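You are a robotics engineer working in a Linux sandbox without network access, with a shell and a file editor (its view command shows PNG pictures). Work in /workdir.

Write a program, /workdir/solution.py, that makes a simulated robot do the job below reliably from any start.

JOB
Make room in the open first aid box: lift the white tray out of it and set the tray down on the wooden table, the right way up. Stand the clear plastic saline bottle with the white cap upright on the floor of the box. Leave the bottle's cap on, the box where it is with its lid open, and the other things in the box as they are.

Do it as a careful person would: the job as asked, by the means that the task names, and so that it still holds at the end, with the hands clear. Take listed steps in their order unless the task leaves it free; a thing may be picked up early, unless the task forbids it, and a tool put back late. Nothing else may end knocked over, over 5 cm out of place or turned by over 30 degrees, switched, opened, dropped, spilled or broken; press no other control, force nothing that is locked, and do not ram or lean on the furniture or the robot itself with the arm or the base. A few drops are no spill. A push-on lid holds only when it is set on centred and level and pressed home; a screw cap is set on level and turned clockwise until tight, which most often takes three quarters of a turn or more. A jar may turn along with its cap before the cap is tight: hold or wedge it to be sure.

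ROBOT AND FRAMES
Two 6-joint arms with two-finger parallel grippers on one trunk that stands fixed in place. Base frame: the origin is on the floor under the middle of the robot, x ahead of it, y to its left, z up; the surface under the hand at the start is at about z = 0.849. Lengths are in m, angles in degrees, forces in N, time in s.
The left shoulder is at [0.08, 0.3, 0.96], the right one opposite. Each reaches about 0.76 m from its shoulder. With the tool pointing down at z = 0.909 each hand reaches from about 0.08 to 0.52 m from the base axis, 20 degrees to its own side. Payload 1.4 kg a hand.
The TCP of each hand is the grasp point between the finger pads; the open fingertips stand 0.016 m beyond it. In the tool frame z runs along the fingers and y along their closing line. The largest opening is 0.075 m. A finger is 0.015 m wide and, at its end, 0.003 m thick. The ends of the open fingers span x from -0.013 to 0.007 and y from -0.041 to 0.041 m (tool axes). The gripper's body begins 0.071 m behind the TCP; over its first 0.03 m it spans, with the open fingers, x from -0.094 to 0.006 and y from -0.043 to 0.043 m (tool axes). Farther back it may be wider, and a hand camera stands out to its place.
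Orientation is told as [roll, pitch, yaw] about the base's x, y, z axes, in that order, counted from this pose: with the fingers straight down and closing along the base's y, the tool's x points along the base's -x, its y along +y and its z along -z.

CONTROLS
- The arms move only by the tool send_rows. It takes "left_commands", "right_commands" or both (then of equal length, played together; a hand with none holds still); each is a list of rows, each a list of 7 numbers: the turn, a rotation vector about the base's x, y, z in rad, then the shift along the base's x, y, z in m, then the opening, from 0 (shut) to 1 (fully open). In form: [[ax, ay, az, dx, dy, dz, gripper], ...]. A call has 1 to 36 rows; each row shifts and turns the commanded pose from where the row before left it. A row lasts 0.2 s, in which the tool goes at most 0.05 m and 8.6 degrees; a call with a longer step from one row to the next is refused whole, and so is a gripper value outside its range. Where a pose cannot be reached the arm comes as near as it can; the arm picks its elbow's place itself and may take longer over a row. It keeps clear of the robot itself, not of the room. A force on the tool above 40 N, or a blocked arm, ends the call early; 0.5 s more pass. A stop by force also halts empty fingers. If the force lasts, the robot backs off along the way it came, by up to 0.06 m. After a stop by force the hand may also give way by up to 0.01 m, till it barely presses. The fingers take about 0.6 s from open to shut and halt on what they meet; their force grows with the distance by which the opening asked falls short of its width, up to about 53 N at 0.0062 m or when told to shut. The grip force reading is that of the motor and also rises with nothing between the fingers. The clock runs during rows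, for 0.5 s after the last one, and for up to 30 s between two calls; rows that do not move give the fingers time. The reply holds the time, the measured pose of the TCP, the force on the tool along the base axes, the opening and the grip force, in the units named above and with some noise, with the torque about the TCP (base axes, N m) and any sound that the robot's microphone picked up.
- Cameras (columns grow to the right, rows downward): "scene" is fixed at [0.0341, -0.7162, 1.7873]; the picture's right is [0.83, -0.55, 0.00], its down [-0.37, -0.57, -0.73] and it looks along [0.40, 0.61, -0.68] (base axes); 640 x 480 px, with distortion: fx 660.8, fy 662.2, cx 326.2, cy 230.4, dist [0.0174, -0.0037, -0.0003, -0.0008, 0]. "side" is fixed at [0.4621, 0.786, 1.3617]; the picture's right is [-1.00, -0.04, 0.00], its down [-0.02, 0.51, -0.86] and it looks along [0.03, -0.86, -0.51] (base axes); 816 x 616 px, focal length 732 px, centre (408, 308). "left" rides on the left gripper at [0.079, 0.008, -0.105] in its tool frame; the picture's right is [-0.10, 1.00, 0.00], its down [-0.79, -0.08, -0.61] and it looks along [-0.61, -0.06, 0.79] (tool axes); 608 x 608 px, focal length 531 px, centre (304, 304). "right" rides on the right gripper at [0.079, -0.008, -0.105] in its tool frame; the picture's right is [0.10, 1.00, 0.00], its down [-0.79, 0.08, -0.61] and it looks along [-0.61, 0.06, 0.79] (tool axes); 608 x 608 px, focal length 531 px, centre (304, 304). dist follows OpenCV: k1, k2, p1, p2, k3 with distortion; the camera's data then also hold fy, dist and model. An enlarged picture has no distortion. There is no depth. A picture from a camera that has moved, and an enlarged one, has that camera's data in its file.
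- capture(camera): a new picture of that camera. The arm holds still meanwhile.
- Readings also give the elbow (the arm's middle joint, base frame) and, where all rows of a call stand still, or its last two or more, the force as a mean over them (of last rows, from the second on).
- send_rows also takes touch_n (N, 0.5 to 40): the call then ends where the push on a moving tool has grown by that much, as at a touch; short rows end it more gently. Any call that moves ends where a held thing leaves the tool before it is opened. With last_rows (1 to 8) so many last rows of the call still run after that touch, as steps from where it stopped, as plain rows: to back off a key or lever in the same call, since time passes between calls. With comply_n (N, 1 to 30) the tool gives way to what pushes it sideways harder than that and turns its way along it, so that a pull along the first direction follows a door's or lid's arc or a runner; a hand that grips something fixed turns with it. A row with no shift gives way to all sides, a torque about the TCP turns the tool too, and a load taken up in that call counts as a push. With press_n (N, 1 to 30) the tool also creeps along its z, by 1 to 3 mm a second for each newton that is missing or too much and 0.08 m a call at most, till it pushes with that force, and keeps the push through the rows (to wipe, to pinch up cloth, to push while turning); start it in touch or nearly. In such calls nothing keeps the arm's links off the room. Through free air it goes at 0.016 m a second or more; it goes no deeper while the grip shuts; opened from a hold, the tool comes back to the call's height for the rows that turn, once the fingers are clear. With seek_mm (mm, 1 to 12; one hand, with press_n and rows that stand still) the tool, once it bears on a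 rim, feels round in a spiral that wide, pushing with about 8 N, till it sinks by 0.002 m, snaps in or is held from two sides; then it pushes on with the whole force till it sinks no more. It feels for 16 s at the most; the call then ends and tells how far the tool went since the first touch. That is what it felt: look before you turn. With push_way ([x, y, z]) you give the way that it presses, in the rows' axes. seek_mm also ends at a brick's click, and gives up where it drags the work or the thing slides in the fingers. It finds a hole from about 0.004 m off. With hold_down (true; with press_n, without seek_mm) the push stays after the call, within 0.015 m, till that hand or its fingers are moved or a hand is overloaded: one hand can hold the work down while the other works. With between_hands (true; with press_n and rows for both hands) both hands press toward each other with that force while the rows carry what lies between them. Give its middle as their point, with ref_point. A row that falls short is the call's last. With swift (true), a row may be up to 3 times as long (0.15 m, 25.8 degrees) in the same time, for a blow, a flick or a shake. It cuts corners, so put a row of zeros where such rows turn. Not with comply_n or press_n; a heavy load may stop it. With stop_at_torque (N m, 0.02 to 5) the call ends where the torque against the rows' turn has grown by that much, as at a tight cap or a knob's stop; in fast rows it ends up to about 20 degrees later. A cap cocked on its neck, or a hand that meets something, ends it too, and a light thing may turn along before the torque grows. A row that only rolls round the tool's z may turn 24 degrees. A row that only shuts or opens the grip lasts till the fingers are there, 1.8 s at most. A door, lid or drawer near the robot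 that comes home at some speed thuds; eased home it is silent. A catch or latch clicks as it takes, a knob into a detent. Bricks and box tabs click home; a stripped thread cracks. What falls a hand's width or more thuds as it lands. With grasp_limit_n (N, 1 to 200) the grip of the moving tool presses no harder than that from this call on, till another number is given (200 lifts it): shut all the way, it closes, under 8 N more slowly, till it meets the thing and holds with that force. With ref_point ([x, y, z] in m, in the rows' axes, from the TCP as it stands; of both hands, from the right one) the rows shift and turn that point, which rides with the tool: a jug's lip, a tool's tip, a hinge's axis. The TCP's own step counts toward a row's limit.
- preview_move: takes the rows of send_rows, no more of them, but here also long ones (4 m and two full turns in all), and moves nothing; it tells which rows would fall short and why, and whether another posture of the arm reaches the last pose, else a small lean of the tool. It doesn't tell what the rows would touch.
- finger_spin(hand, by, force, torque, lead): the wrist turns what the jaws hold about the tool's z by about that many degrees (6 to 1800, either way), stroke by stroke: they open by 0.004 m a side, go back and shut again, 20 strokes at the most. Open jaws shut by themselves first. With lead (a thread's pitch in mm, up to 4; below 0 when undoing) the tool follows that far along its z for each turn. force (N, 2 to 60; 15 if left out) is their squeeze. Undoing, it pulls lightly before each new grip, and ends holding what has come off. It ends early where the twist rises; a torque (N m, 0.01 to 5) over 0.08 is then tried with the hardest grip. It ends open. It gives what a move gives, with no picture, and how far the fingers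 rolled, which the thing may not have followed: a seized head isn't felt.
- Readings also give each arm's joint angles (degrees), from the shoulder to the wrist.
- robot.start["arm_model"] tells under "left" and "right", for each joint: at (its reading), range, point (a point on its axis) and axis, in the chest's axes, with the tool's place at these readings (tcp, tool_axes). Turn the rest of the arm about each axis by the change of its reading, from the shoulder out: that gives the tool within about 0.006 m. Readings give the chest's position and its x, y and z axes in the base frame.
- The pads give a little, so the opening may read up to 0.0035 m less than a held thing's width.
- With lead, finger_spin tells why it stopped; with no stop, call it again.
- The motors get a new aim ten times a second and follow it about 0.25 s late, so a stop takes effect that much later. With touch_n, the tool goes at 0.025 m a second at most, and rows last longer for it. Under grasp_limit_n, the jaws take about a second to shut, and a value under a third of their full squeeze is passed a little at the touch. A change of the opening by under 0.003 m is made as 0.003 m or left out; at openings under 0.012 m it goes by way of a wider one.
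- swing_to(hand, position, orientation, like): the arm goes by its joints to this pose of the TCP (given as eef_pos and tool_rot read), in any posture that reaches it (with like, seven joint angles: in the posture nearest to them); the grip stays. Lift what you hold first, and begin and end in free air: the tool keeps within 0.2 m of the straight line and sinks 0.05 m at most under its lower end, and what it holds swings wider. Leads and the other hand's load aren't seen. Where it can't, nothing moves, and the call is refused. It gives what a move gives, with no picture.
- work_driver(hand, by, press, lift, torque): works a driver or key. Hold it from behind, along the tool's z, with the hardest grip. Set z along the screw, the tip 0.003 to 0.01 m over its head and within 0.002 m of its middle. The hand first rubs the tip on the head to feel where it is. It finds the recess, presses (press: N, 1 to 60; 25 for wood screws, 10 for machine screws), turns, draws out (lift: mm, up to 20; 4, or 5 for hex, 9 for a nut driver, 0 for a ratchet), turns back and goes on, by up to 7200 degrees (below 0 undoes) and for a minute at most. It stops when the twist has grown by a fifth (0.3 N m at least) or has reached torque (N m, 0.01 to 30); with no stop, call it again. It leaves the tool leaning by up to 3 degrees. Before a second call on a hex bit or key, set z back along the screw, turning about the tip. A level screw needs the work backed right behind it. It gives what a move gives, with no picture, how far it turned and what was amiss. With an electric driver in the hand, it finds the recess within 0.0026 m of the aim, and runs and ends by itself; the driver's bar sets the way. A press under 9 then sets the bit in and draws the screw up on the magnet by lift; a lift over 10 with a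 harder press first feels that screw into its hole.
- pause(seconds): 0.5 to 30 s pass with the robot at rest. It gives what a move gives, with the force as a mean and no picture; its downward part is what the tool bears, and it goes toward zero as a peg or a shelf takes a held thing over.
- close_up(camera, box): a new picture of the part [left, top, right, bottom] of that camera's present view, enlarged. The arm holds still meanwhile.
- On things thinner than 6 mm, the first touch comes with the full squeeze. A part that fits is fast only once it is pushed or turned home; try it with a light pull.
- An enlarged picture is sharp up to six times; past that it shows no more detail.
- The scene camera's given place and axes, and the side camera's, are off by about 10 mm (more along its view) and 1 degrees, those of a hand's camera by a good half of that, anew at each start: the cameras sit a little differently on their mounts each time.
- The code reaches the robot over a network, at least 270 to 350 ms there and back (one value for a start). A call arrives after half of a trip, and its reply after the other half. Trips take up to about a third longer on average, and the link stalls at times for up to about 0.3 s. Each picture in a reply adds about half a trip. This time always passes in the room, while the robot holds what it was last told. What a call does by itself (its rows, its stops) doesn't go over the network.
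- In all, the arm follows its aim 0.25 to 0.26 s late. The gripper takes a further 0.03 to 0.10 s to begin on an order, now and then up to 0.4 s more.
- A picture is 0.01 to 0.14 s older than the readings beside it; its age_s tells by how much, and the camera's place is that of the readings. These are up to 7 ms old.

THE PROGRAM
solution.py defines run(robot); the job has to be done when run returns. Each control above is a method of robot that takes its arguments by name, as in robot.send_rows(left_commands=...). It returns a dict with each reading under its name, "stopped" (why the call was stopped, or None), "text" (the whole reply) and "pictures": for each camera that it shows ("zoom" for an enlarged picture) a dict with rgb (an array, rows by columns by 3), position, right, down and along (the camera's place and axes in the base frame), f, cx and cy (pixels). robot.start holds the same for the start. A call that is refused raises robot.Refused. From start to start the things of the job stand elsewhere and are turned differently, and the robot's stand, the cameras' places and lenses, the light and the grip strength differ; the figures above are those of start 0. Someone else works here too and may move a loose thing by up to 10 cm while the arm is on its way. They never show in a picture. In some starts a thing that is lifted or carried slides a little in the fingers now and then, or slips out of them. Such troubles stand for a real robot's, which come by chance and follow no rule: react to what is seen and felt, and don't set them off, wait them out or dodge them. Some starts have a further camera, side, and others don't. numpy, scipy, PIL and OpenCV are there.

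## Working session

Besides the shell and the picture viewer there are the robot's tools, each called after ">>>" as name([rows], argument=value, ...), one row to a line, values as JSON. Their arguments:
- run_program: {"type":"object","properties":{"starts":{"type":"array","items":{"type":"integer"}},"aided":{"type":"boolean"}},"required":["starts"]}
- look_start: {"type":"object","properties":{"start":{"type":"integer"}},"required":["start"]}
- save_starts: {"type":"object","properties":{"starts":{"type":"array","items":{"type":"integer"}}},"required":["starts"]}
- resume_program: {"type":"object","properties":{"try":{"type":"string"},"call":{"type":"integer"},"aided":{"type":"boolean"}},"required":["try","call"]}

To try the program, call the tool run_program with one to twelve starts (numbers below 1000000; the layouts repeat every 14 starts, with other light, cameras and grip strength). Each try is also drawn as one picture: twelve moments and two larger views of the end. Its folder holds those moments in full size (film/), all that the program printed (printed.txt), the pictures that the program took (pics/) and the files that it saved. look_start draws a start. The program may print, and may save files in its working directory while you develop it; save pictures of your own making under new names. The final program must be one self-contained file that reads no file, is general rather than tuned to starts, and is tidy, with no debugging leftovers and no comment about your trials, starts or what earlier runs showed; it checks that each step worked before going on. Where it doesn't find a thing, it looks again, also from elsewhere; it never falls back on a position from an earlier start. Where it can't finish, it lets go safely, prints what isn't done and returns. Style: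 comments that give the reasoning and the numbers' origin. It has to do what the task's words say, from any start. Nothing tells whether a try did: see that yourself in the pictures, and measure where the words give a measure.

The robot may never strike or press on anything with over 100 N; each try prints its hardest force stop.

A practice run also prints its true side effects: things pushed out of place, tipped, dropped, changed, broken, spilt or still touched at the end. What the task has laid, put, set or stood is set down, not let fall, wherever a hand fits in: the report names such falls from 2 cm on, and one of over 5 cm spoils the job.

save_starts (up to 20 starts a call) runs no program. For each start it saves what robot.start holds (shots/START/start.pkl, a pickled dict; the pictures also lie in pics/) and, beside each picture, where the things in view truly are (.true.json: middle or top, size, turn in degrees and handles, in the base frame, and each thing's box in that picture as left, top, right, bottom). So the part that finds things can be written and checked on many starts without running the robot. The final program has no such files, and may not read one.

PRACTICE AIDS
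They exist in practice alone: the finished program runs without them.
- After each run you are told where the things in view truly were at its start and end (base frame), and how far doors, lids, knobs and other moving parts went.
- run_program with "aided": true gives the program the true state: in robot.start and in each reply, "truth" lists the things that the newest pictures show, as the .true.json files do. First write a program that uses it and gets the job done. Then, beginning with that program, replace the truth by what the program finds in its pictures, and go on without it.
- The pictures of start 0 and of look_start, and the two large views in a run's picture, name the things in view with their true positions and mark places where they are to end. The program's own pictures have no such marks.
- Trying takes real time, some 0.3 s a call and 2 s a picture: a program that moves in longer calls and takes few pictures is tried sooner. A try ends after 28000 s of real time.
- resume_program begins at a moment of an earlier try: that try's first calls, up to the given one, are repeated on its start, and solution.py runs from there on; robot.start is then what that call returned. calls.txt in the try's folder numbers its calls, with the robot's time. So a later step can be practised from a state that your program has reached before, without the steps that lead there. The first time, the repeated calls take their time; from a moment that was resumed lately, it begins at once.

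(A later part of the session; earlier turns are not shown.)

View /workdir/tmp/hands.png

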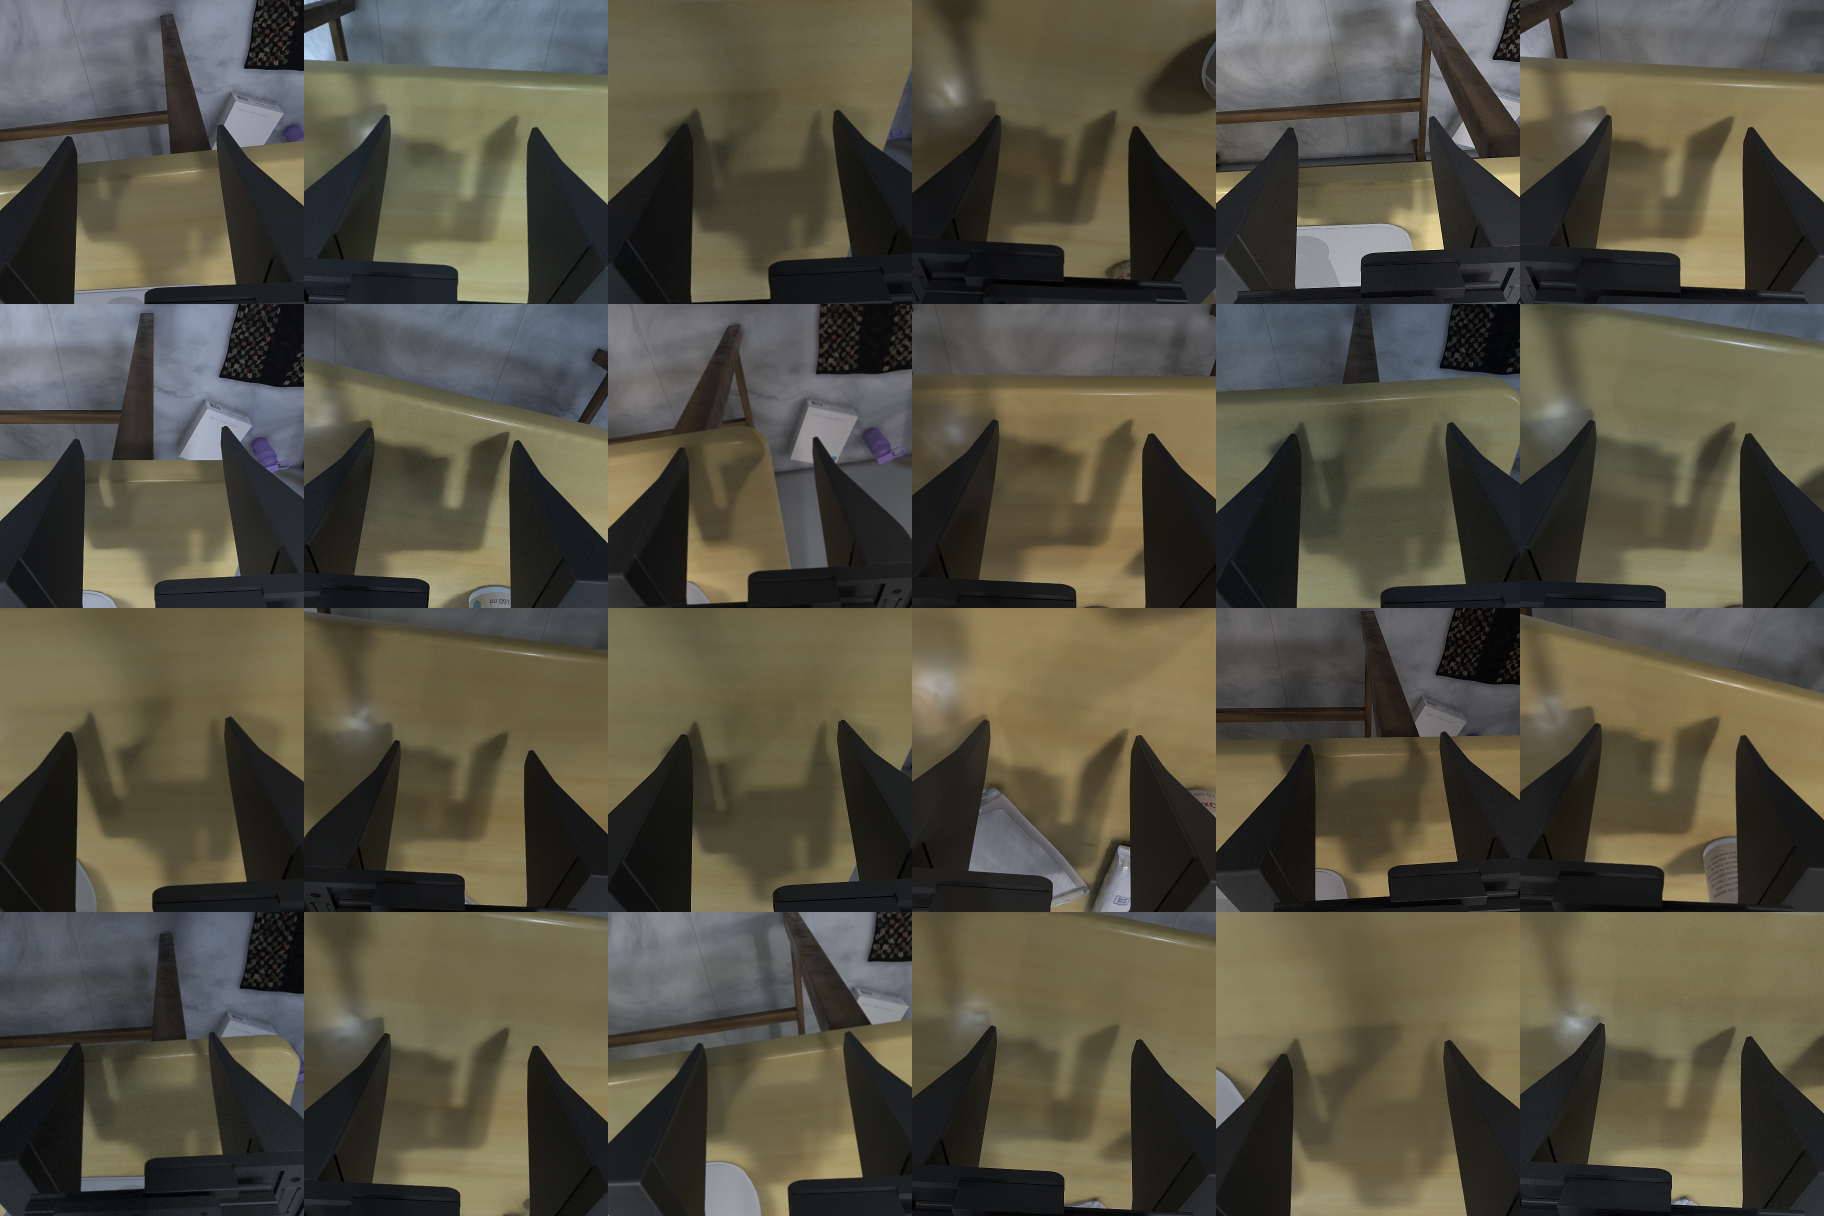

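```bash
cd /workdir; cat > dev/base.py <<'E'
import pickle, time
import cv2
import numpy as np
from scipy.spatial.transform import Rotation as Rot
np.set_printoptions(precision=4,suppress=True,linewidth=170)
DOWN = np.diag([-1.0, 1.0, -1.0])
def rotv(v): return Rot.from_rotvec(v).as_matrix()
def vrot(R): return Rot.from_matrix(R).as_rotvec()
def Rz(a): return rotv([0,0,np.radians(a)])
def Ry(a): return rotv([0,np.radians(a),0])
def Rx(a): return rotv([np.radians(a),0,0])
def pose(R=None,t=(0,0,0)):
    T=np.eye(4)
    if R is not None: T[:3,:3]=R
    T[:3,3]=t; return T
inv=np.linalg.inv
def app(T,P): return np.asarray(P)@T[:3,:3].T+T[:3,3]
def toolR(yaw,tilt): return Rz(yaw)@Ry(-tilt)@DOWN
class Kin:
    def __init__(s,start,hand):
        m=start['arm_model'][hand]; k=[0,1,3,4,5,6]
        s.at=np.array(m['at'])[k]; s.rng=np.array(m['range'])[k]
        c=np.array([0,0,0.96])
        s.pt=np.array(m['point'])[k]+c; s.ax=np.array(m['axis'])[k]; s.ax/=np.linalg.norm(s.ax,axis=1)[:,None]
        s.T0=pose(Rot.from_matrix(np.array(m['tool_axes']).T).as_matrix(),np.array(m['tcp'])+c)
        s.sg=1 if hand=='left' else -1
    def frames(s,q):
        T=np.eye(4); out=[]
        for p,a,d in zip(s.pt,s.ax,np.radians(np.asarray(q)-s.at)):
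            r=cv2.Rodrigues(a*d)[0]; T=T@pose(r,p-r@p); out.append(T)
        return out
    def fk(s,q): return s.frames(q)[-1]@s.T0
    def ik(s,T):
        R=T[:3,:3]; W=app(T,[-0.044,0,-0.1663])-[s.pt[0,0],s.pt[0,1],0.96]
        a=np.arctan2(W[1],W[0]); L=Rz(-np.degrees(a))@R; r=np.hypot(W[0],W[1])-0.02
        z=L[:,2]; side=np.arcsin(np.clip(z[1],-1,1)); tilt=np.arctan2(z[0],-z[2])
        M=(Ry(-np.degrees(tilt))@Rx(np.degrees(side))).T@L@DOWN; roll=np.arctan2(M[1,0],M[0,0])
        x,h=r-0.074*np.sin(tilt),W[2]+0.074*np.cos(tilt)
        l1,l2=0.264,np.hypot(0.245,0.06); d=np.hypot(x,h)
        c=(d*d-l1*l1-l2*l2)/(2*l1*l2)
        if abs(c)>1: return None
        e=np.arccos(c); q2=np.arctan2(x,h)-np.arctan2(l2*np.sin(e),l1+l2*c); q3=e+np.arctan2(0.06,0.245)
        q=np.degrees([-s.sg*a,q2,q3,np.pi-tilt-q2-q3,np.pi/2+s.sg*side,s.sg*roll])
        return q
    def margin(s,q): return -99 if q is None else min((q-s.rng[:,0]).min(),(s.rng[:,1]-q).min())
def tool_of(r,h): return pose(Rot.from_euler('xyz',r[h+'_tool_rot'],degrees=True).as_matrix()@DOWN,r[h+'_eef_pos'])
def q_of(r,h): return np.array(r[h+'_joint angles'])[[0,1,3,4,5,6]]
def cam_of(p): return pose(Rot.from_matrix(np.array([p['right'],p['down'],p['along']]).T).as_matrix(),p['position'])
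def project(p,Tc,P):
    X=app(inv(Tc),P); x=X[...,0]/X[...,2]; y=X[...,1]/X[...,2]
    if p.get('dist') is not None:
        k1,k2,p1,p2,k3=p['dist']; r=x*x+y*y; g=1+k1*r+k2*r*r+k3*r**3
        x,y=x*g+2*p1*x*y+p2*(r+2*x*x),y*g+p1*(r+2*y*y)+2*p2*x*y
    return np.stack([p['f']*x+p['cx']-.5,p.get('fy',p['f'])*y+p['cy']-.5],-1)
E
cat > dev/t1.py <<'E'
from base import *
d=pickle.load(open('../shots/6/start.pkl','rb'))
rng=np.random.default_rng(0)
for h in ('left','right'):
    K=Kin(d,h)
    for i in range(3):
        q=rng.uniform([-40,0,40,-60,40,-90],[40,60,120,60,140,90]); print(q,K.ik(K.fk(q))-q)
K=Kin(d,'left'); M=inv(tool_of(d,'left'))@cam_of(d['pictures']['left'])
print('reach from J1 axis by tilt, z')
for tilt in (0,10,20,30,40,50,60,70,80,90):
    print(tilt,end=': ')
    for z in (0.865,0.92,0.955,0.985,1.03,1.08,1.13,1.18):
        ok=[r for r in np.arange(0.1,0.85,0.005) if K.margin(q:=K.ik(pose(toolR(0,tilt),[0.06+r,0.3,z])))>2 and q[2]>30]
        print(f'{z}: {min(ok):.2f}-{max(ok):.3f}' if ok else f'{z}: none      ',end=' | ')
    print()
E
cd dev; python3 t1.py
```

```text
[ 10.9569  16.1872  43.2779 -58.0167 121.327   74.296 ] [ 0.0177 -0.031   0.054  -0.0236 -0.004  -0.0139]
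[  8.5309  43.7698  83.49    52.2087 121.5854 -89.5071] [ 0.0114  0.0045 -0.0058  0.0078 -0.0045  0.0086]
[ 28.5923   2.0151  98.3724 -38.9213 126.3179   7.463 ] [ 0.0141 -0.014   0.0134  0.0027  0.0071 -0.0045]
[-16.023   25.3612  42.2656 -45.086  107.0624  26.4941] [-0.0015 -0.0365  0.0811 -0.0479 -0.0001  0.006 ]
[  9.2308  23.0207 119.7768  57.7002 108.5542  27.0827] [-0.0025 -0.0037 -0.0041  0.0011  0.004  -0.0051]
[ 15.0757  23.3353  50.8077  26.5786  92.5354 -34.1565] [-0.0045 -0.0228  0.0286 -0.0101 -0.0048  0.0004]
reach from J1 axis by tilt, z
0: 0.865: 0.10-0.465 | 0.92: 0.10-0.435 | 0.955: 0.10-0.405 | 0.985: 0.10-0.365 | 1.03: none       | 1.08: none       | 1.13: none       | 1.18: none       | 
10: 0.865: 0.10-0.505 | 0.92: 0.10-0.485 | 0.955: 0.10-0.465 | 0.985: 0.10-0.445 | 1.03: 0.13-0.385 | 1.08: none       | 1.13: none       | 1.18: none       | 
20: 0.865: 0.10-0.550 | 0.92: 0.10-0.530 | 0.955: 0.10-0.510 | 0.985: 0.10-0.495 | 1.03: 0.10-0.465 | 1.08: 0.17-0.395 | 1.13: none       | 1.18: none       | 
30: 0.865: 0.10-0.590 | 0.92: 0.10-0.575 | 0.955: 0.10-0.560 | 0.985: 0.10-0.540 | 1.03: 0.10-0.515 | 1.08: 0.12-0.470 | 1.13: 0.19-0.405 | 1.18: none       | 
40: 0.865: 0.11-0.635 | 0.92: 0.10-0.620 | 0.955: 0.10-0.605 | 0.985: 0.10-0.590 | 1.03: 0.10-0.565 | 1.08: 0.10-0.525 | 1.13: 0.13-0.475 | 1.18: 0.20-0.410 | 
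50: 0.865: 0.16-0.675 | 0.92: 0.13-0.660 | 0.955: 0.11-0.650 | 0.985: 0.10-0.640 | 1.03: 0.10-0.615 | 1.08: 0.10-0.580 | 1.13: 0.10-0.540 | 1.18: 0.12-0.480 | 
60: 0.865: 0.28-0.710 | 0.92: 0.18-0.700 | 0.955: 0.16-0.690 | 0.985: 0.14-0.680 | 1.03: 0.13-0.660 | 1.08: 0.13-0.630 | 1.13: 0.13-0.595 | 1.18: 0.13-0.545 | 
70: 0.865: 0.33-0.740 | 0.92: 0.28-0.730 | 0.955: 0.20-0.725 | 0.985: 0.19-0.715 | 1.03: 0.15-0.700 | 1.08: 0.15-0.680 | 1.13: 0.15-0.645 | 1.18: 0.15-0.605 | 
80: 0.865: 0.40-0.755 | 0.92: 0.34-0.755 | 0.955: 0.30-0.750 | 0.985: 0.23-0.745 | 1.03: 0.20-0.735 | 1.08: 0.16-0.715 | 1.13: 0.16-0.690 | 1.18: 0.16-0.655 | 
90: 0.865: 0.53-0.765 | 0.92: 0.44-0.770 | 0.955: 0.35-0.765 | 0.985: 0.33-0.765 | 1.03: 0.24-0.755 | 1.08: 0.21-0.740 | 1.13: 0.17-0.720 | 1.18: 0.17-0.695 | 
```

```bash
cd /workdir; cat > dev/mv.py <<'E'

class Log:
    def __init__(s,robot): s.r=robot; s.n=0; s.last=robot.start; s.start=robot.start; s.Refused=robot.Refused; s.save('start',{},robot.start)
    def save(s,name,kw,r):
        pickle.dump((name,kw,r),open(f'c{s.n:03d}.pkl','wb')); s.n+=1
    def __getattr__(s,name):
        def f(**kw):
            t=time.time(); r=getattr(s.r,name)(**kw); s.save(name,kw,r)
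            if 'left_eef_pos' in r: s.last=r
            print(f'[{s.n-1}]',name,r.get('time'),r.get('stopped'),list(r.get('pictures',{})))
            return r
        return f
class Arm:
    def __init__(s,robot,h):
        s.r=robot; s.h=h; s.K=Kin(robot.start,h); s.cmd=tool_of(robot.start,h); s.g=1.0
        s.M=inv(s.cmd)@cam_of(robot.start['pictures'][h])
    def T(s): return tool_of(s.r.last,s.h)
    def send(s,Ts,**kw):
        rows=[]
        for T in Ts:
            dr=vrot(T[:3,:3]@s.cmd[:3,:3].T); dp=T[:3,3]-s.cmd[:3,3]
            n=int(max(1,np.ceil(np.linalg.norm(dr)/0.12),np.ceil(np.linalg.norm(dp)/0.03)))
            rows+=[[*map(float,dr/n),*map(float,dp/n),s.g]]*n; s.cmd=T
        for i in range(0,len(rows),36):
            r=s.r.send_rows(**{s.h+'_commands':rows[i:i+36]},**kw)
        T=s.T(); print('   off',(T[:3,3]-s.cmd[:3,3])*1000,np.degrees(vrot(T[:3,:3]@s.cmd[:3,:3].T)),'q',q_of(r,s.h),'F',r[s.h+'_wrist_force'],r[s.h+'_finger_gap'],r[s.h+'_gripper_force'])
        return r
    def joint(s,q):
        q0=s.K.ik(s.cmd); n=int(np.ceil(np.abs(q-q0).max()/4))+1
        return s.send([s.K.fk(q0+(q-q0)*k/n) for k in range(1,n+1)])
    def line(s,T,step=0.02,**kw):
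        A=s.cmd; dr=vrot(T[:3,:3]@A[:3,:3].T); dp=T[:3,3]-A[:3,3]
        n=int(max(1,np.ceil(np.linalg.norm(dr)/0.1),np.ceil(np.linalg.norm(dp)/step)))
        return s.send([pose(rotv(dr*k/n)@A[:3,:3],A[:3,3]+dp*k/n) for k in range(1,n+1)],**kw)
HANDPTS=np.array([[x,y,z] for x,z in ((0,0.016),(-0.094,-0.071),(-0.094,-0.1),(0.01,-0.1),(-0.13,-0.15),(-0.13,-0.2)) for y in (-0.055,0.055)]+[[0.1,0,-0.1],[0.08,0,-0.09]])
def truth(r,name,key='centre'): return [t for t in r['truth'] if t['name']==name and key in t][0]
E
cat > dev/e1.py <<'E'

def run(robot):
    robot=Log(robot)
    print(type(robot.start['truth']), str(robot.start['truth'])[:300])
    tr=robot.start['truth']
    box=np.array(truth(robot.start,'first aid box')['centre'])
    rng=np.random.default_rng(1)
    arms=[Arm(robot,h) for h in ('left','right')]
    for a in arms:
        p=a.cmd[:3,3].copy(); p[2]=1.0; p[0]=0.3
        r=a.line(pose(toolR(0,8),p)); print(r['text']); print(list(r))
        a.joint(np.array([0,-40,110,60,90,0.]))
    for cam in ('scene','side'):
        p=robot.start['pictures'][cam]
        for nm,m in (('first aid box',0.19),('clear saline bottle',0.09)):
            c=np.array(truth(robot.start,nm)['centre']); u=project(p,cam_of(p),c); w=p['f']*m/np.linalg.norm(c-p['position'])
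            H,W=p['rgb'].shape[:2]
            r=robot.close_up(camera=cam,box=[int(max(0,u[0]-w)),int(max(0,u[1]-w)),int(min(W,u[0]+w)),int(min(H,u[1]+w))])
            print(r['text'],{k:(v if k!='rgb' else v.shape) for k,v in r['pictures']['zoom'].items()})
    for a in arms:
        qs=[]
        while len(qs)<10:
            q=rng.uniform([-20,-30,40,20,30,-110],[70,40,130,85,150,110]); T=a.K.fk(q); C=T@a.M
            P=app(T,HANDPTS)
            if P[:,2].min()<1.035 or P[:,0].max()>box[0]+0.07 or P[:,0].min()<0.15: continue
            X=app(inv(C),box+[0,0,0.04])
            if X[2]<0.1 or abs(X[0]/X[2])>0.15 or not -0.3<X[1]/X[2]<-0.05: continue
            if C[2,3]<1.17 and len(qs)<7: continue
            qs.append(q)
        qs.sort(key=lambda q:q[5])
        for q in qs:
            a.joint(np.array([q[0],min(q[1],0),80,60,q[4],q[5]]))
            r=a.joint(q); print('   want',q)
            robot.capture(camera=a.h)
        a.joint(np.array([0,-40,110,60,90,0.]))
E
cat dev/base.py dev/mv.py dev/e1.py > solution.py
```

```text
(no output)
```

>>> run_program(starts=[5], aided=true)

```text
start 5: the program ran to its end; ended at 151 s after 70 calls; force stops 0; side effects: none; picture: runs/002_start5/film.png
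truly, at the start (base frame, m): white tray middle [0.466, 0.105, 0.96], turned -93.0 degrees; wooden table top [0.712, -0.233, 0.853], turned -93.0 degrees; clear saline bottle middle [0.424, -0.17, 0.922], turned 157.0 degrees; clear saline bottle cap middle [0.424, -0.17, 0.986], turned 157.0 degrees; green balm jar middle [0.429, 0.057, 0.881], turned -73.0 degrees; balm jar lid middle [0.429, 0.057, 0.903], turned -73.0 degrees; white tape cover middle [0.628, -0.209, 0.867], turned -73.0 degrees; tape spool middle [0.628, -0.209, 0.866], turned -73.0 degrees; dark green carton middle [0.491, 0.06, 0.887], turned -92.0 degrees; first aid box middle [0.465, 0.04, 0.916], turned -93.0 degrees; light blue carton middle [0.485, 0.017, 0.889], turned -92.0 degrees; gauze packet middle [0.698, -0.33, 0.858]; bandage roll middle [0.721, -0.239, 0.865]; red carrying handle middle [0.618, 0.032, 1.018], turned to 0.0 degrees (shut 0.0, open 90.0); first aid box lid middle [0.617, 0.032, 1.045], turned to 115.0 degrees (shut 0.0, open 115.0); short bandage roll middle [0.768, -0.209, 0.866]
truly, at the end (base frame, m): white tray middle [0.466, 0.105, 0.96], turned -93.0 degrees; wooden table top [0.712, -0.233, 0.853], turned -93.0 degrees; clear saline bottle middle [0.424, -0.17, 0.922], turned 157.0 degrees; first aid box top [0.462, 0.041, 0.856], turned -93.0 degrees; clear saline bottle cap middle [0.424, -0.17, 0.986], turned 157.0 degrees; balm jar lid middle [0.429, 0.057, 0.903], turned -73.0 degrees; green balm jar middle [0.429, 0.057, 0.881], turned -73.0 degrees; first aid box middle [0.465, 0.04, 0.916], turned -93.0 degrees; dark green carton middle [0.491, 0.06, 0.887], turned -92.0 degrees; light blue carton middle [0.485, 0.017, 0.889], turned -92.0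 degrees; white tape cover middle [0.628, -0.209, 0.867], turned -73.0 degrees; tape spool middle [0.628, -0.209, 0.866], turned -73.0 degrees; first aid box lid middle [0.617, 0.032, 1.045], turned to 115.0 degrees (shut 0.0, open 115.0); red latch middle [0.623, 0.031, 1.135], turned to -20.0 degrees (shut 0.0, open 80.0); red carrying handle middle [0.618, 0.032, 1.018], turned to 0.0 degrees (shut 0.0, open 90.0)
truly, parts that move: red carrying handle turns from 0 (shut) to 90 (open) degrees: 0 at the start, 0 to 0 on the way, 0 at the end; first aid box lid turns from 0 (shut) to 115 (open) degrees: 115 at the start, 115 to 115 on the way, 115 at the end; red latch turns from 0 (shut) to 80 (open) degrees: -20 at the start, -20 to -20 on the way, -20 at the end
85] [-0.6438 -0.112  -0.1177] q [ 9.3 -0.1 79.8 61.1 35.4 36.2] F [-1.7, -0.7, -0.7] 0.075 0.0
[53] send_rows 114.8 None []
   off [ 1.29   -1.2062  0.8019] [-0.1851 -0.451  -0.2418] q [ 9.5  3.6 90.  63.8 35.2 37.2] F [4.4, -1.9, 2.7] 0.075 0.0
   want [ 9.6594  3.7383 90.1143 64.0048 34.9483 37.1266]
[54] capture None None ['right']
[55] send_rows 119.9 None []
   off [-0.5133 -2.3937 -7.8271] [-0.9313  0.8248  0.2533] q [ 52.    0.   81.2  60.  101.1  48.5] F [-0.3, -3.7, -4.8] 0.075 0.0
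[56] send_rows 121.4 None []
   off [-0.546  -1.3357  0.6121] [ 0.4156 -0.3117  0.101 ] q [ 52.2   6.9  75.9  63.8 101.4  48.7] F [-3.2, -4.1, -4.0] 0.075 0.1
   want [ 52.2792   7.7426  74.895   64.4988 101.5425  48.8376]
[57] capture None None ['right']
[58] send_rows 125.1 None []
   off [ 0.4547 -0.5277 -1.1785] [-0.6535  0.1556  0.0171] q [39.  -0.6 79.4 60.7 89.2 86.1] F [1.9, 2.8, 4.0] 0.075 0.1
[59] send_rows 126.6 None []
   off [1.7932 0.9762 1.2673] [ 0.0232 -0.5267  0.1471] q [39.  -0.9 86.7 61.7 89.  86.1] F [-0.1, 1.5, 1.0] 0.075 0.0
   want [38.9766 -1.0686 87.0463 61.9283 88.8512 86.3671]
[60] capture None None ['right']
[61] send_rows 130.4 None []
   off [-1.2751 -0.001  -2.5381] [-0.4586  0.2988 -0.212 ] q [16.  -0.3 80.4 60.2 46.5 86.8] F [-1.4, -0.1, -0.9] 0.075 0.0
[62] send_rows 132.5 None []
   off [-0.8611  0.0211  3.7043] [-0.1444 -0.4517 -0.1665] q [15.9  3.5 96.7 52.6 46.2 86.9] F [1.3, 0.3, 2.2] 0.075 0.1
   want [15.8125  3.9392 97.0966 52.3198 45.893  86.6699]
[63] capture None None ['right']
[64] send_rows 135.2 None []
   off [ 2.6486  0.5532 -4.3275] [-0.3851  0.5957  0.0339] q [10.7  0.7 79.8 60.2 46.1 86.5] F [-2.5, 1.0, -4.4] 0.075 0.2
[65] send_rows 137.2 None []
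   off [-1.4097  0.0108  0.9896] [-0.1606 -0.2192  0.1393] q [10.7 16.2 71.  70.7 46.  86.6] F [-5.0, 0.3, -4.0] 0.075 0.0
   want [10.6082 16.4635 71.005  70.5098 45.873  86.7666]
[66] capture None None ['right']
[67] send_rows 141.2 None []
   off [ 0.2685 -1.1781 -0.0076] [-0.4026  0.2076 -0.0067] q [ 36.8 -28.8  79.2  60.9  75.5 102.8] F [-0.3, 0.4, 0.4] 0.075 0.0
[68] send_rows 144.2 None []
   off [-0.7065 -1.2242  0.6274] [-0.1464  0.0811 -0.1369] q [ 37.2 -29.4 119.1  30.5  76.  103.2] F [-0.4, -0.6, -0.4] 0.075 0.1
   want [ 37.2888 -29.2046 119.2893  29.9004  75.9067 103.2193]
[69] capture None None ['right']
[70] send_rows 151.1 None []
   off [ 0.9186 -0.5801 -3.1717] [ 0.2616  0.195  -0.0888] q [ -0.6 -40.1 110.8  59.5  89.5  -0.1] F [0.1, 1.8, -1.5] 0.075 0.0
```

```bash
cd /workdir; ls runs/002_start5 runs/002_start5/pics runs/002_start5/film | head -150 | tr '\n' ' '; head -c 6000 runs/002_start5/printed.txt; df -h . | tail -1
```

```text
runs/002_start5: c000.pkl c001.pkl c002.pkl c003.pkl c004.pkl c005.pkl c006.pkl c007.pkl c008.pkl c009.pkl c010.pkl c011.pkl c012.pkl c013.pkl c014.pkl c015.pkl c016.pkl c017.pkl c018.pkl c019.pkl c020.pkl c021.pkl c022.pkl c023.pkl c024.pkl c025.pkl c026.pkl c027.pkl c028.pkl c029.pkl c030.pkl c031.pkl c032.pkl c033.pkl c034.pkl c035.pkl c036.pkl c037.pkl c038.pkl c039.pkl c040.pkl c041.pkl c042.pkl c043.pkl c044.pkl c045.pkl c046.pkl c047.pkl c048.pkl c049.pkl c050.pkl c051.pkl c052.pkl c053.pkl c054.pkl c055.pkl c056.pkl c057.pkl c058.pkl c059.pkl c060.pkl c061.pkl c062.pkl c063.pkl c064.pkl c065.pkl c066.pkl c067.pkl c068.pkl c069.pkl c070.pkl calls.txt film film.png pics printed.txt solution.py  runs/002_start5/film: 00_0s.png 01_11s.png 02_25s.png 03_36s.png 04_49s.png 05_62s.png 06_81s.png 07_94s.png 08_106s.png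 09_120s.png 10_135s.png 11_151s.png  runs/002_start5/pics: 000_left.json 000_left.png 000_right.json 000_right.png 000_scene.json 000_scene.png 000_side.json 000_side.png 007_zoom.json 007_zoom.png 008_zoom.json 008_zoom.png 009_zoom.json 009_zoom.png 010_zoom.json 010_zoom.png 014_left.json 014_left.png 018_left.json 018_left.png 022_left.json 022_left.png 026_left.json 026_left.png 030_left.json 030_left.png 034_left.json 034_left.png 038_left.json 038_left.png 042_left.json 042_left.png 046_left.json 046_left.png 050_left.json 050_left.png 056_right.json 056_right.png 060_right.json 060_right.png 064_right.json 064_right.png 068_right.json 068_right.png 072_right.json 072_right.png 076_right.json 076_right.png 080_right.json 080_right.png 083_right.json 083_right.png 087_right.json 087_right.png 091_right.json 091_right.png <class 'list'> [{'name': 'white tray', 'centre': [0.466, 0.105, 0.96], 'size': [0.127, 0.148, 0.031], 'yaw': -93.0, 'tilt': 0, 'foot_top_z': [0.945, 0.976]}, {'name': 'wooden table', 'top': [0.712, -0.233, 0.853], 'size': [1.2, 0.71], 'yaw': -93.0}, {'name': 'clear saline bottle', 'centre': [0.424, -0.17, 0.922], 
[1] send_rows 2.4 None []
   off [ 0.9  0.5 -1.9] [ 0.0003  0.3    -0.1   ] q [  0.5  -4.2 103.7  72.8  90.    0.3] F [0.6, -0.4, -0.1] 0.075 0.0
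time: 2.4
left_eef_pos: [0.3009, 0.298, 0.9981]
left_tool_rot: [0.0, -7.7, -0.1]
left_wrist_force: [0.6, -0.4, -0.1]
left_moment: [0.02, -0.03, -0.05]
left_finger_gap: 0.075
left_gripper_force: 0.0
left_joint angles: [0.5, -4.2, 0.0, 103.7, 72.8, 90.0, 0.3]
left_elbow: [0.0611, 0.2999, 1.2232]
right_eef_pos: [0.3976, -0.2992, 0.884]
right_tool_rot: [-0.3, -0.1, 0.6]
right_wrist_force: [-0.9, -0.2, -0.1]
right_moment: [0.01, -0.01, 0.0]
right_finger_gap: 0.075
right_gripper_force: 0.1
right_joint angles: [0.3, 26.8, 0.0, 93.3, 59.8, 90.3, -0.2]
right_elbow: [0.1989, -0.2989, 1.1959]
left joints allow a turn about the tool's z of: [120.0, -120.0]
chest position: [-0.0002, -0.0001, 0.96]
chest axes: [[1.0, 0.0, 0.0], [0.0, 1.0, 0.0], [0.0, 0.0, 1.0]]
['stopped', 'text', 'time', 'left_eef_pos', 'left_tool_rot', 'left_wrist_force', 'left_moment', 'left_finger_gap', 'left_gripper_force', 'left_joint angles', 'left_elbow', 'right_eef_pos', 'right_tool_rot', 'right_wrist_force', 'right_moment', 'right_finger_gap', 'right_gripper_force', 'right_joint angles', 'right_elbow', "left joints allow a turn about the tool's z of", 'chest position', 'chest axes', 'truth', 'pictures']
[2] send_rows 5.2 None []
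   off [-1.6901 -0.9476 -0.3971] [-0.1971  0.3064 -0.126 ] q [  0.1 -40.1 109.9  60.5  89.8   0.1] F [0.3, 0.4, 1.4] 0.075 0.1
[3] send_rows 7.9 None []
   off [2.3 0.1 0.6] [ 0.0002 -0.1     0.2   ] q [  0.2  -4.2 103.1  73.   90.    0. ] F [-0.8, 0.1, 0.0] 0.075 0.1
time: 7.9
left_eef_pos: [0.2741, 0.2991, 1.1139]
left_tool_rot: [-0.3, -49.7, 0.1]
left_wrist_force: [0.9, -0.7, 2.5]
left_moment: [0.0, 0.07, 0.02]
left_finger_gap: 0.075
left_gripper_force: 0.1
left_joint angles: [0.1, -40.1, 0.0, 109.9, 60.4, 89.8, 0.1]
left_elbow: [-0.0901, 0.3001, 1.162]
right_eef_pos: [0.3023, -0.2993, 1.0006]
right_tool_rot: [0.0, -8.1, 0.2]
right_wrist_force: [-0.8, 0.1, 0.0]
right_moment: [0.01, -0.03, -0.03]
right_finger_gap: 0.075
right_gripper_force: 0.1
right_joint angles: [0.2, -4.2, 0.0, 103.1, 73.0, 90.0, 0.0]
right_elbow: [0.0609, -0.3001, 1.2231]
right joints allow a turn about the tool's z of: [120.0, -120.0]
chest position: [-0.0002, -0.0001, 0.96]
chest axes: [[1.0, 0.0, 0.0], [0.0, 1.0, 0.0], [0.0, 0.0, 1.0]]
['stopped', 'text', 'time', 'left_eef_pos', 'left_tool_rot', 'left_wrist_force', 'left_moment', 'left_finger_gap', 'left_gripper_force', 'left_joint angles', 'left_elbow', 'right_eef_pos', 'right_tool_rot', 'right_wrist_force', 'right_moment', 'right_finger_gap', 'right_gripper_force', 'right_joint angles', 'right_elbow', "right joints allow a turn about the tool's z of", 'chest position', 'chest axes', 'truth', 'pictures']
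[4] send_rows 10.8 None []
   off [-1.4814 -1.3801  0.9283] [-0.1256  0.1959 -0.1478] q [ -0.4 -39.9 109.6  60.6  89.8  -0.3] F [-0.2, 0.7, 0.4] 0.075 0.1
[5] close_up None None ['zoom']
2.31 times; it has an f, cx and cy of its own {'position': array([ 0.9081, -0.3687,  1.5916]), 'right': array([0.5186, 0.855 , 0.    ]), 'down': array([ 0.6398, -0.388 , -0.6634]), 'along': array([-0.5672,  0.344 , -0.7482]), 'f': 1146.1, 'cx': 170.1, 'cy': 233.8, 'age_s': 0.032, 'rgb': (480, 640, 3)}
[6] close_up None None ['zoom']
4.58 times; it has an f, cx and cy of its own {'position': array([ 0.9081, -0.3687,  1.5916]), 'right': array([0.5186, 0.855 , 0.    ]), 'down': array([ 0.6398, -0.388 , -0.6634]), 'along': array([-0.5672,  0.344 , -0.7482]), 'f': 2269.3, 'cx': 542.7, 'cy': 88.5, 'age_s': 0.031, 'rgb': (480, 640, 3)}
[7] close_up None None ['zoom']
2.38 times; it has an f, cx and cy of its own {'position': array([ 0.0766, -1.0386,  1.387 ]), 'right': array([ 0.9238, -0.3828,  0.    ]), 'down': array([-0.1316, -0.3175, -0.9391]), 'along': array([ 0.3594,  0.8676, -0.3437]), 'f': 2012.6, 'cx': 498.4, 'cy': 230.7, 'age_s': 0.02, 'rgb': (616, 816, 3)}
[8] close_up None None ['zoom']
4.22 times; it has an f, cx and cy of its own {'position': array([ 0.0766, -1.0386,  1.387 ]), 'right': array([ 0.9238, -0.3828,  0.    ]), 'down': array([-0.1316, -0.3175, -0.9391]), 'along': array([ 0.3594,  0.8676, -0.3437]), 'f': 3570.4, 'cx': 450.2, 'cy': -84.4, 'age_s': 0.016, 'rgb': (616, 816, 3)}
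[9] send_rows 17.3 None []
   off [-1.0469  1.5268 -1.3953] [-0.3308  0.4033  0.3846] q [ 52.9  -0.1  80.1  60.4 129.3 -51.1] F [-0.8, 3.3, -3.9] 0.075 0.1
[10] send_rows 19.2 None []
   off [-1.0107  0.3667 -0.641 ] [-0.4843 -0.0904 -0.0354] q [ 53.1  10.5  74.9  72.7 129.3 -51.6] F [1.1, -0.9, 1.0] 0.075 0.1
   want [ 53.0328  11.0293  74.1323  73.3433 129.5601 -51.7274]
[11] capture None None ['left']
[12] send_rows 22.2 None []
   off [-0.4189 -0.0544 -1.2204] [ 0.5943  0.1571 -0.067 ] q [ 48.5  -9.4  79.9  60.3 114.4 -37.8] F [2.9, -4.1, 5.5] 0.075 0.0
[13] send_rows 24.8 None []
   off [ 1.514  -1.1359 -3.3779] [ 0.1474  0.1629 -0.0794] q [ 48.1  -9.6  78.9  83.7 114.  -37.9] F [0.5, -2.9, -0.4] 0.075 0.1
   want [ 48.2985  -9.6486  78.0018  84.5119 114.1773 -37.6419]
[14] capture None None ['left']
[15] send_rows 27.8 None []
   off [-0.4541 -0.4104 -1.998 ] [ 0.771   0.1903 -0.1907] q [ 40.1 -19.   80.1  60.3 103.4 -35. ] F [-0.1, -0.7, 1.8] 0.075 0.1
[16] send_rows 29.9 None []
   off [ 1.1893 -1.5477  3.4296] [-0.6963 -0.6713 -0.0399] q [ 39.9 -19.3  95.8  62.7 103.1 -34.6] F [0.1, -1.5, 3.4] 0.075 0.2
   want [ 39.803  -19.1447  96.0911  63.1495 103.1358 -34.6595]
[17] capture None None ['left']
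[18] send_rows 36.4 None []
   off [-2.48    0.5307 -3.2434] [ 0.6123  0.2184 -0.2345] q [16.6 -0.3 80.6 60.3 57.9 61.7] F [-4.8, 0.2, -5.5] 0.075 /dev/vda        252G  1.5G   80G   2% /
```

View /workdir/runs/002_start5/film.png

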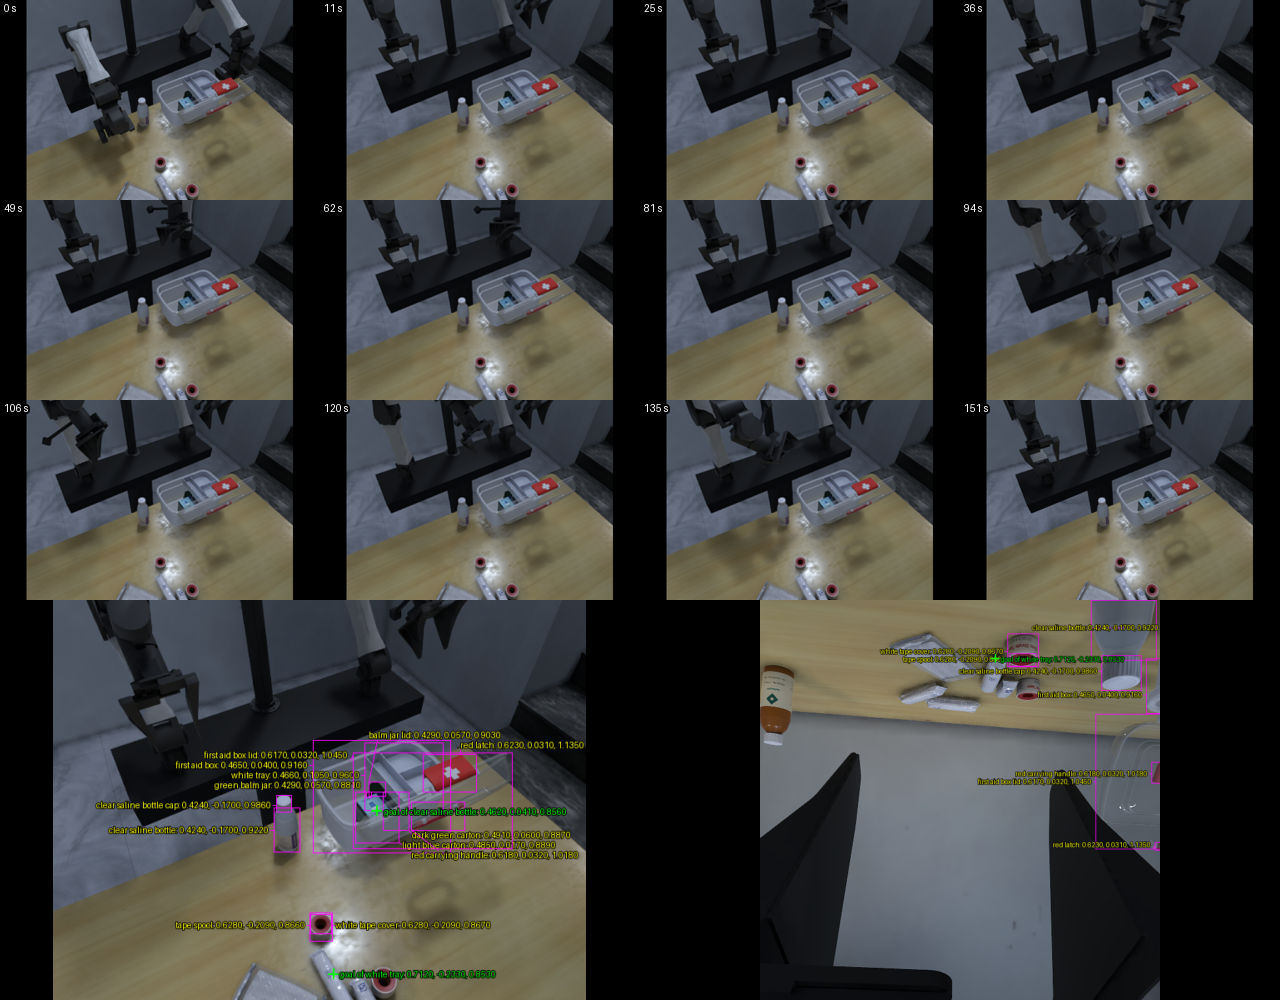

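```bash
cd /workdir; cat > dev/util.py <<'E'
from base import *
import glob,json,os
def calls(d): return [pickle.load(open(f,'rb')) for f in sorted(glob.glob(d+'/c*.pkl'))]
def mont(ims,cols,name,size=None):
    if size: ims=[cv2.resize(i,size,interpolation=cv2.INTER_AREA) for i in ims]
    h=max(i.shape[0] for i in ims); w=max(i.shape[1] for i in ims)
    ims=[np.pad(i if i.ndim==3 else np.dstack([i]*3),((0,h-i.shape[0]),(0,w-i.shape[1]),(0,0))) for i in ims]
    while len(ims)%cols: ims.append(ims[0]*0)
    cv2.imwrite(f'/workdir/tmp/{name}.png',np.vstack([np.hstack(ims[i:i+cols]) for i in range(0,len(ims),cols)])[...,::-1])
def tget(tr,name,key='centre'):
    l=[t for t in tr if t['name']==name and key in t]
    return l[0] if l else None
def shot(s):
    d=pickle.load(open(f'/workdir/shots/{s}/start.pkl','rb'))
    d['truth']=json.load(open(f'/workdir/shots/{s}/pics/000_scene.true.json'))['things']
    return d
E
cd dev; python3 -c "
from util import *
C=calls('../runs/002_start5')
ims=[list(r['pictures'].values())[0]['rgb'] for n,k,r in C if n=='capture']
mont([ims[i] for i in (0,1,2,5,13,17)],3,'a')
"
```

```text
(no output)
```

View /workdir/tmp/a.png

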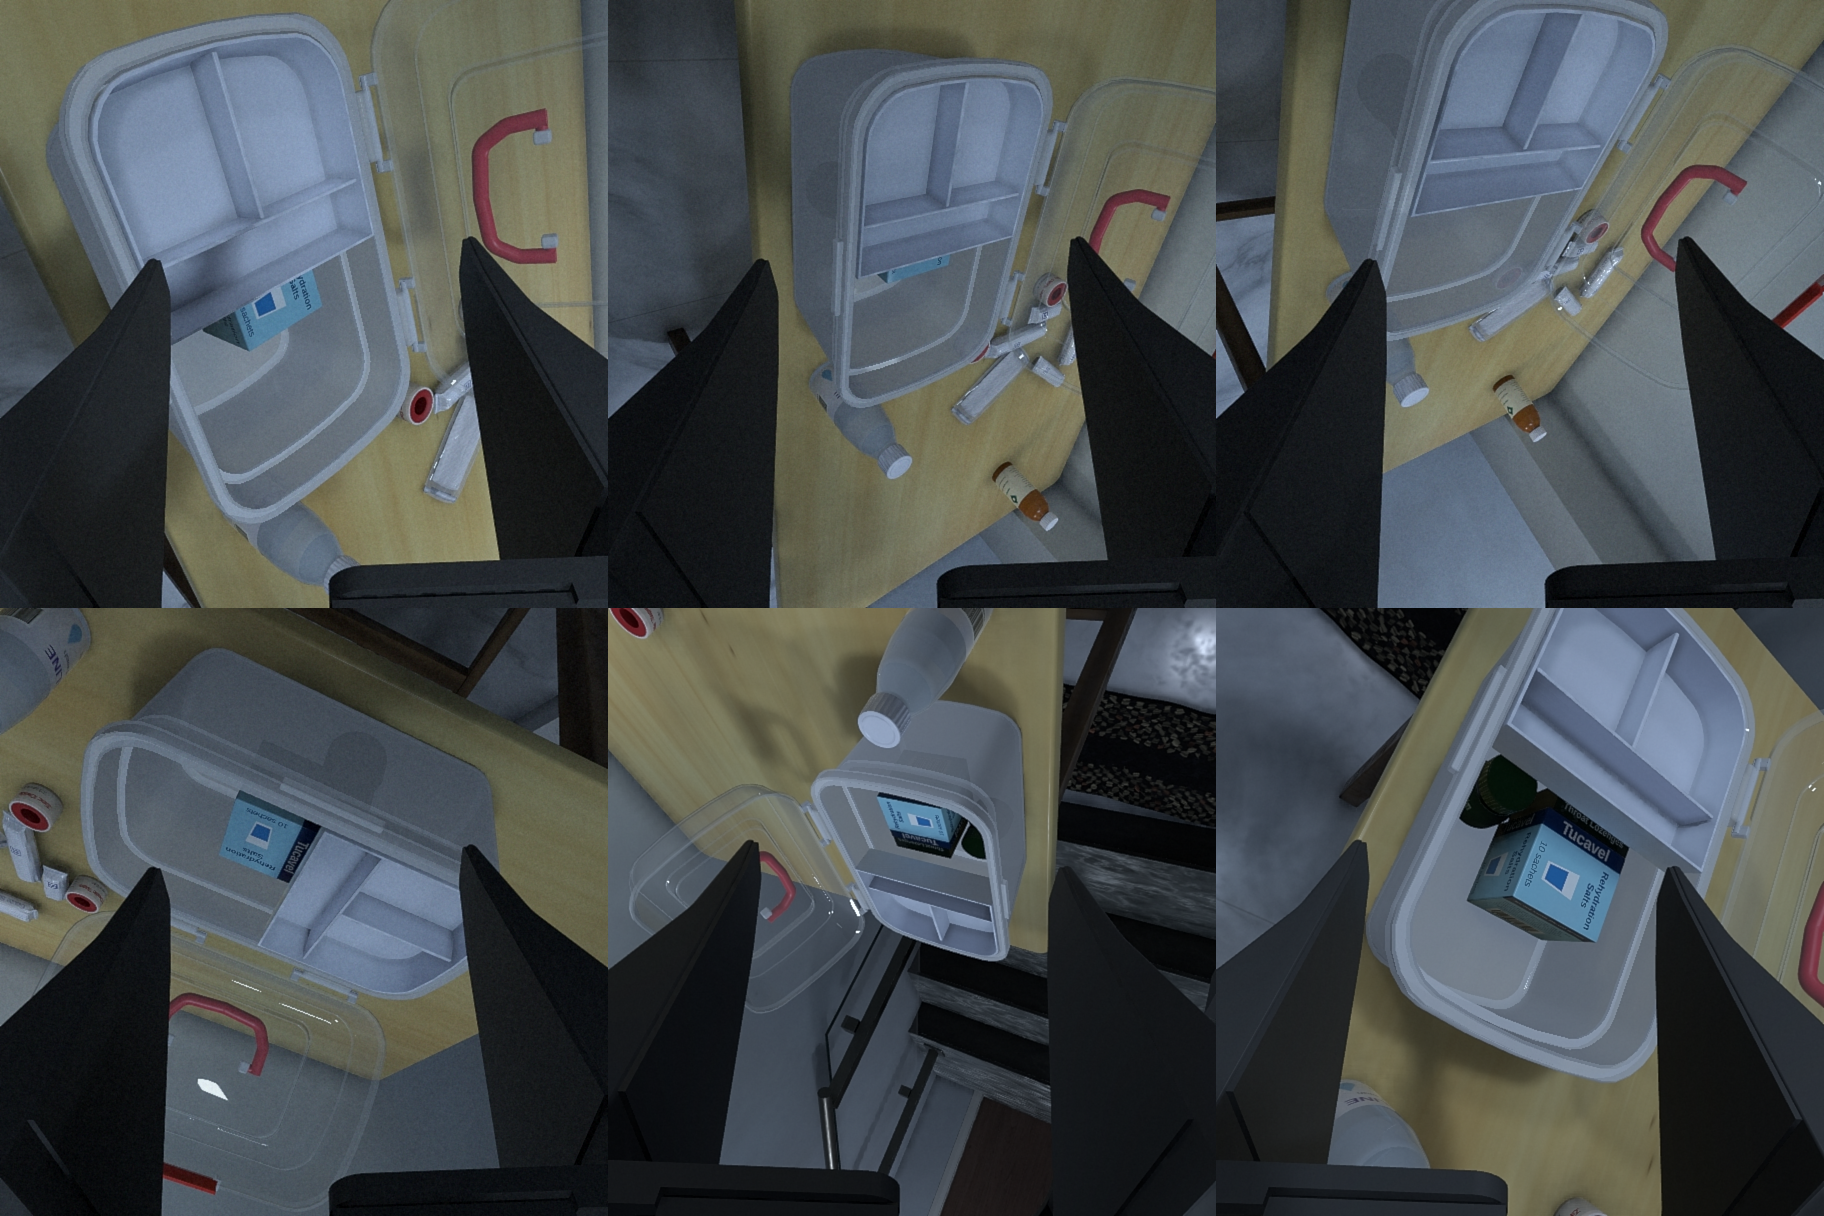

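```bash
cd /workdir/dev; python3 -c "
from util import *
C=calls('../runs/002_start5')
ims=[list(r['pictures'].values())[0]['rgb'] for n,k,r in C if n=='close_up']
mont([np.clip(i*1.4,0,255).astype(np.uint8) for i in ims],2,'a')
"
```

```text
(no output)
```

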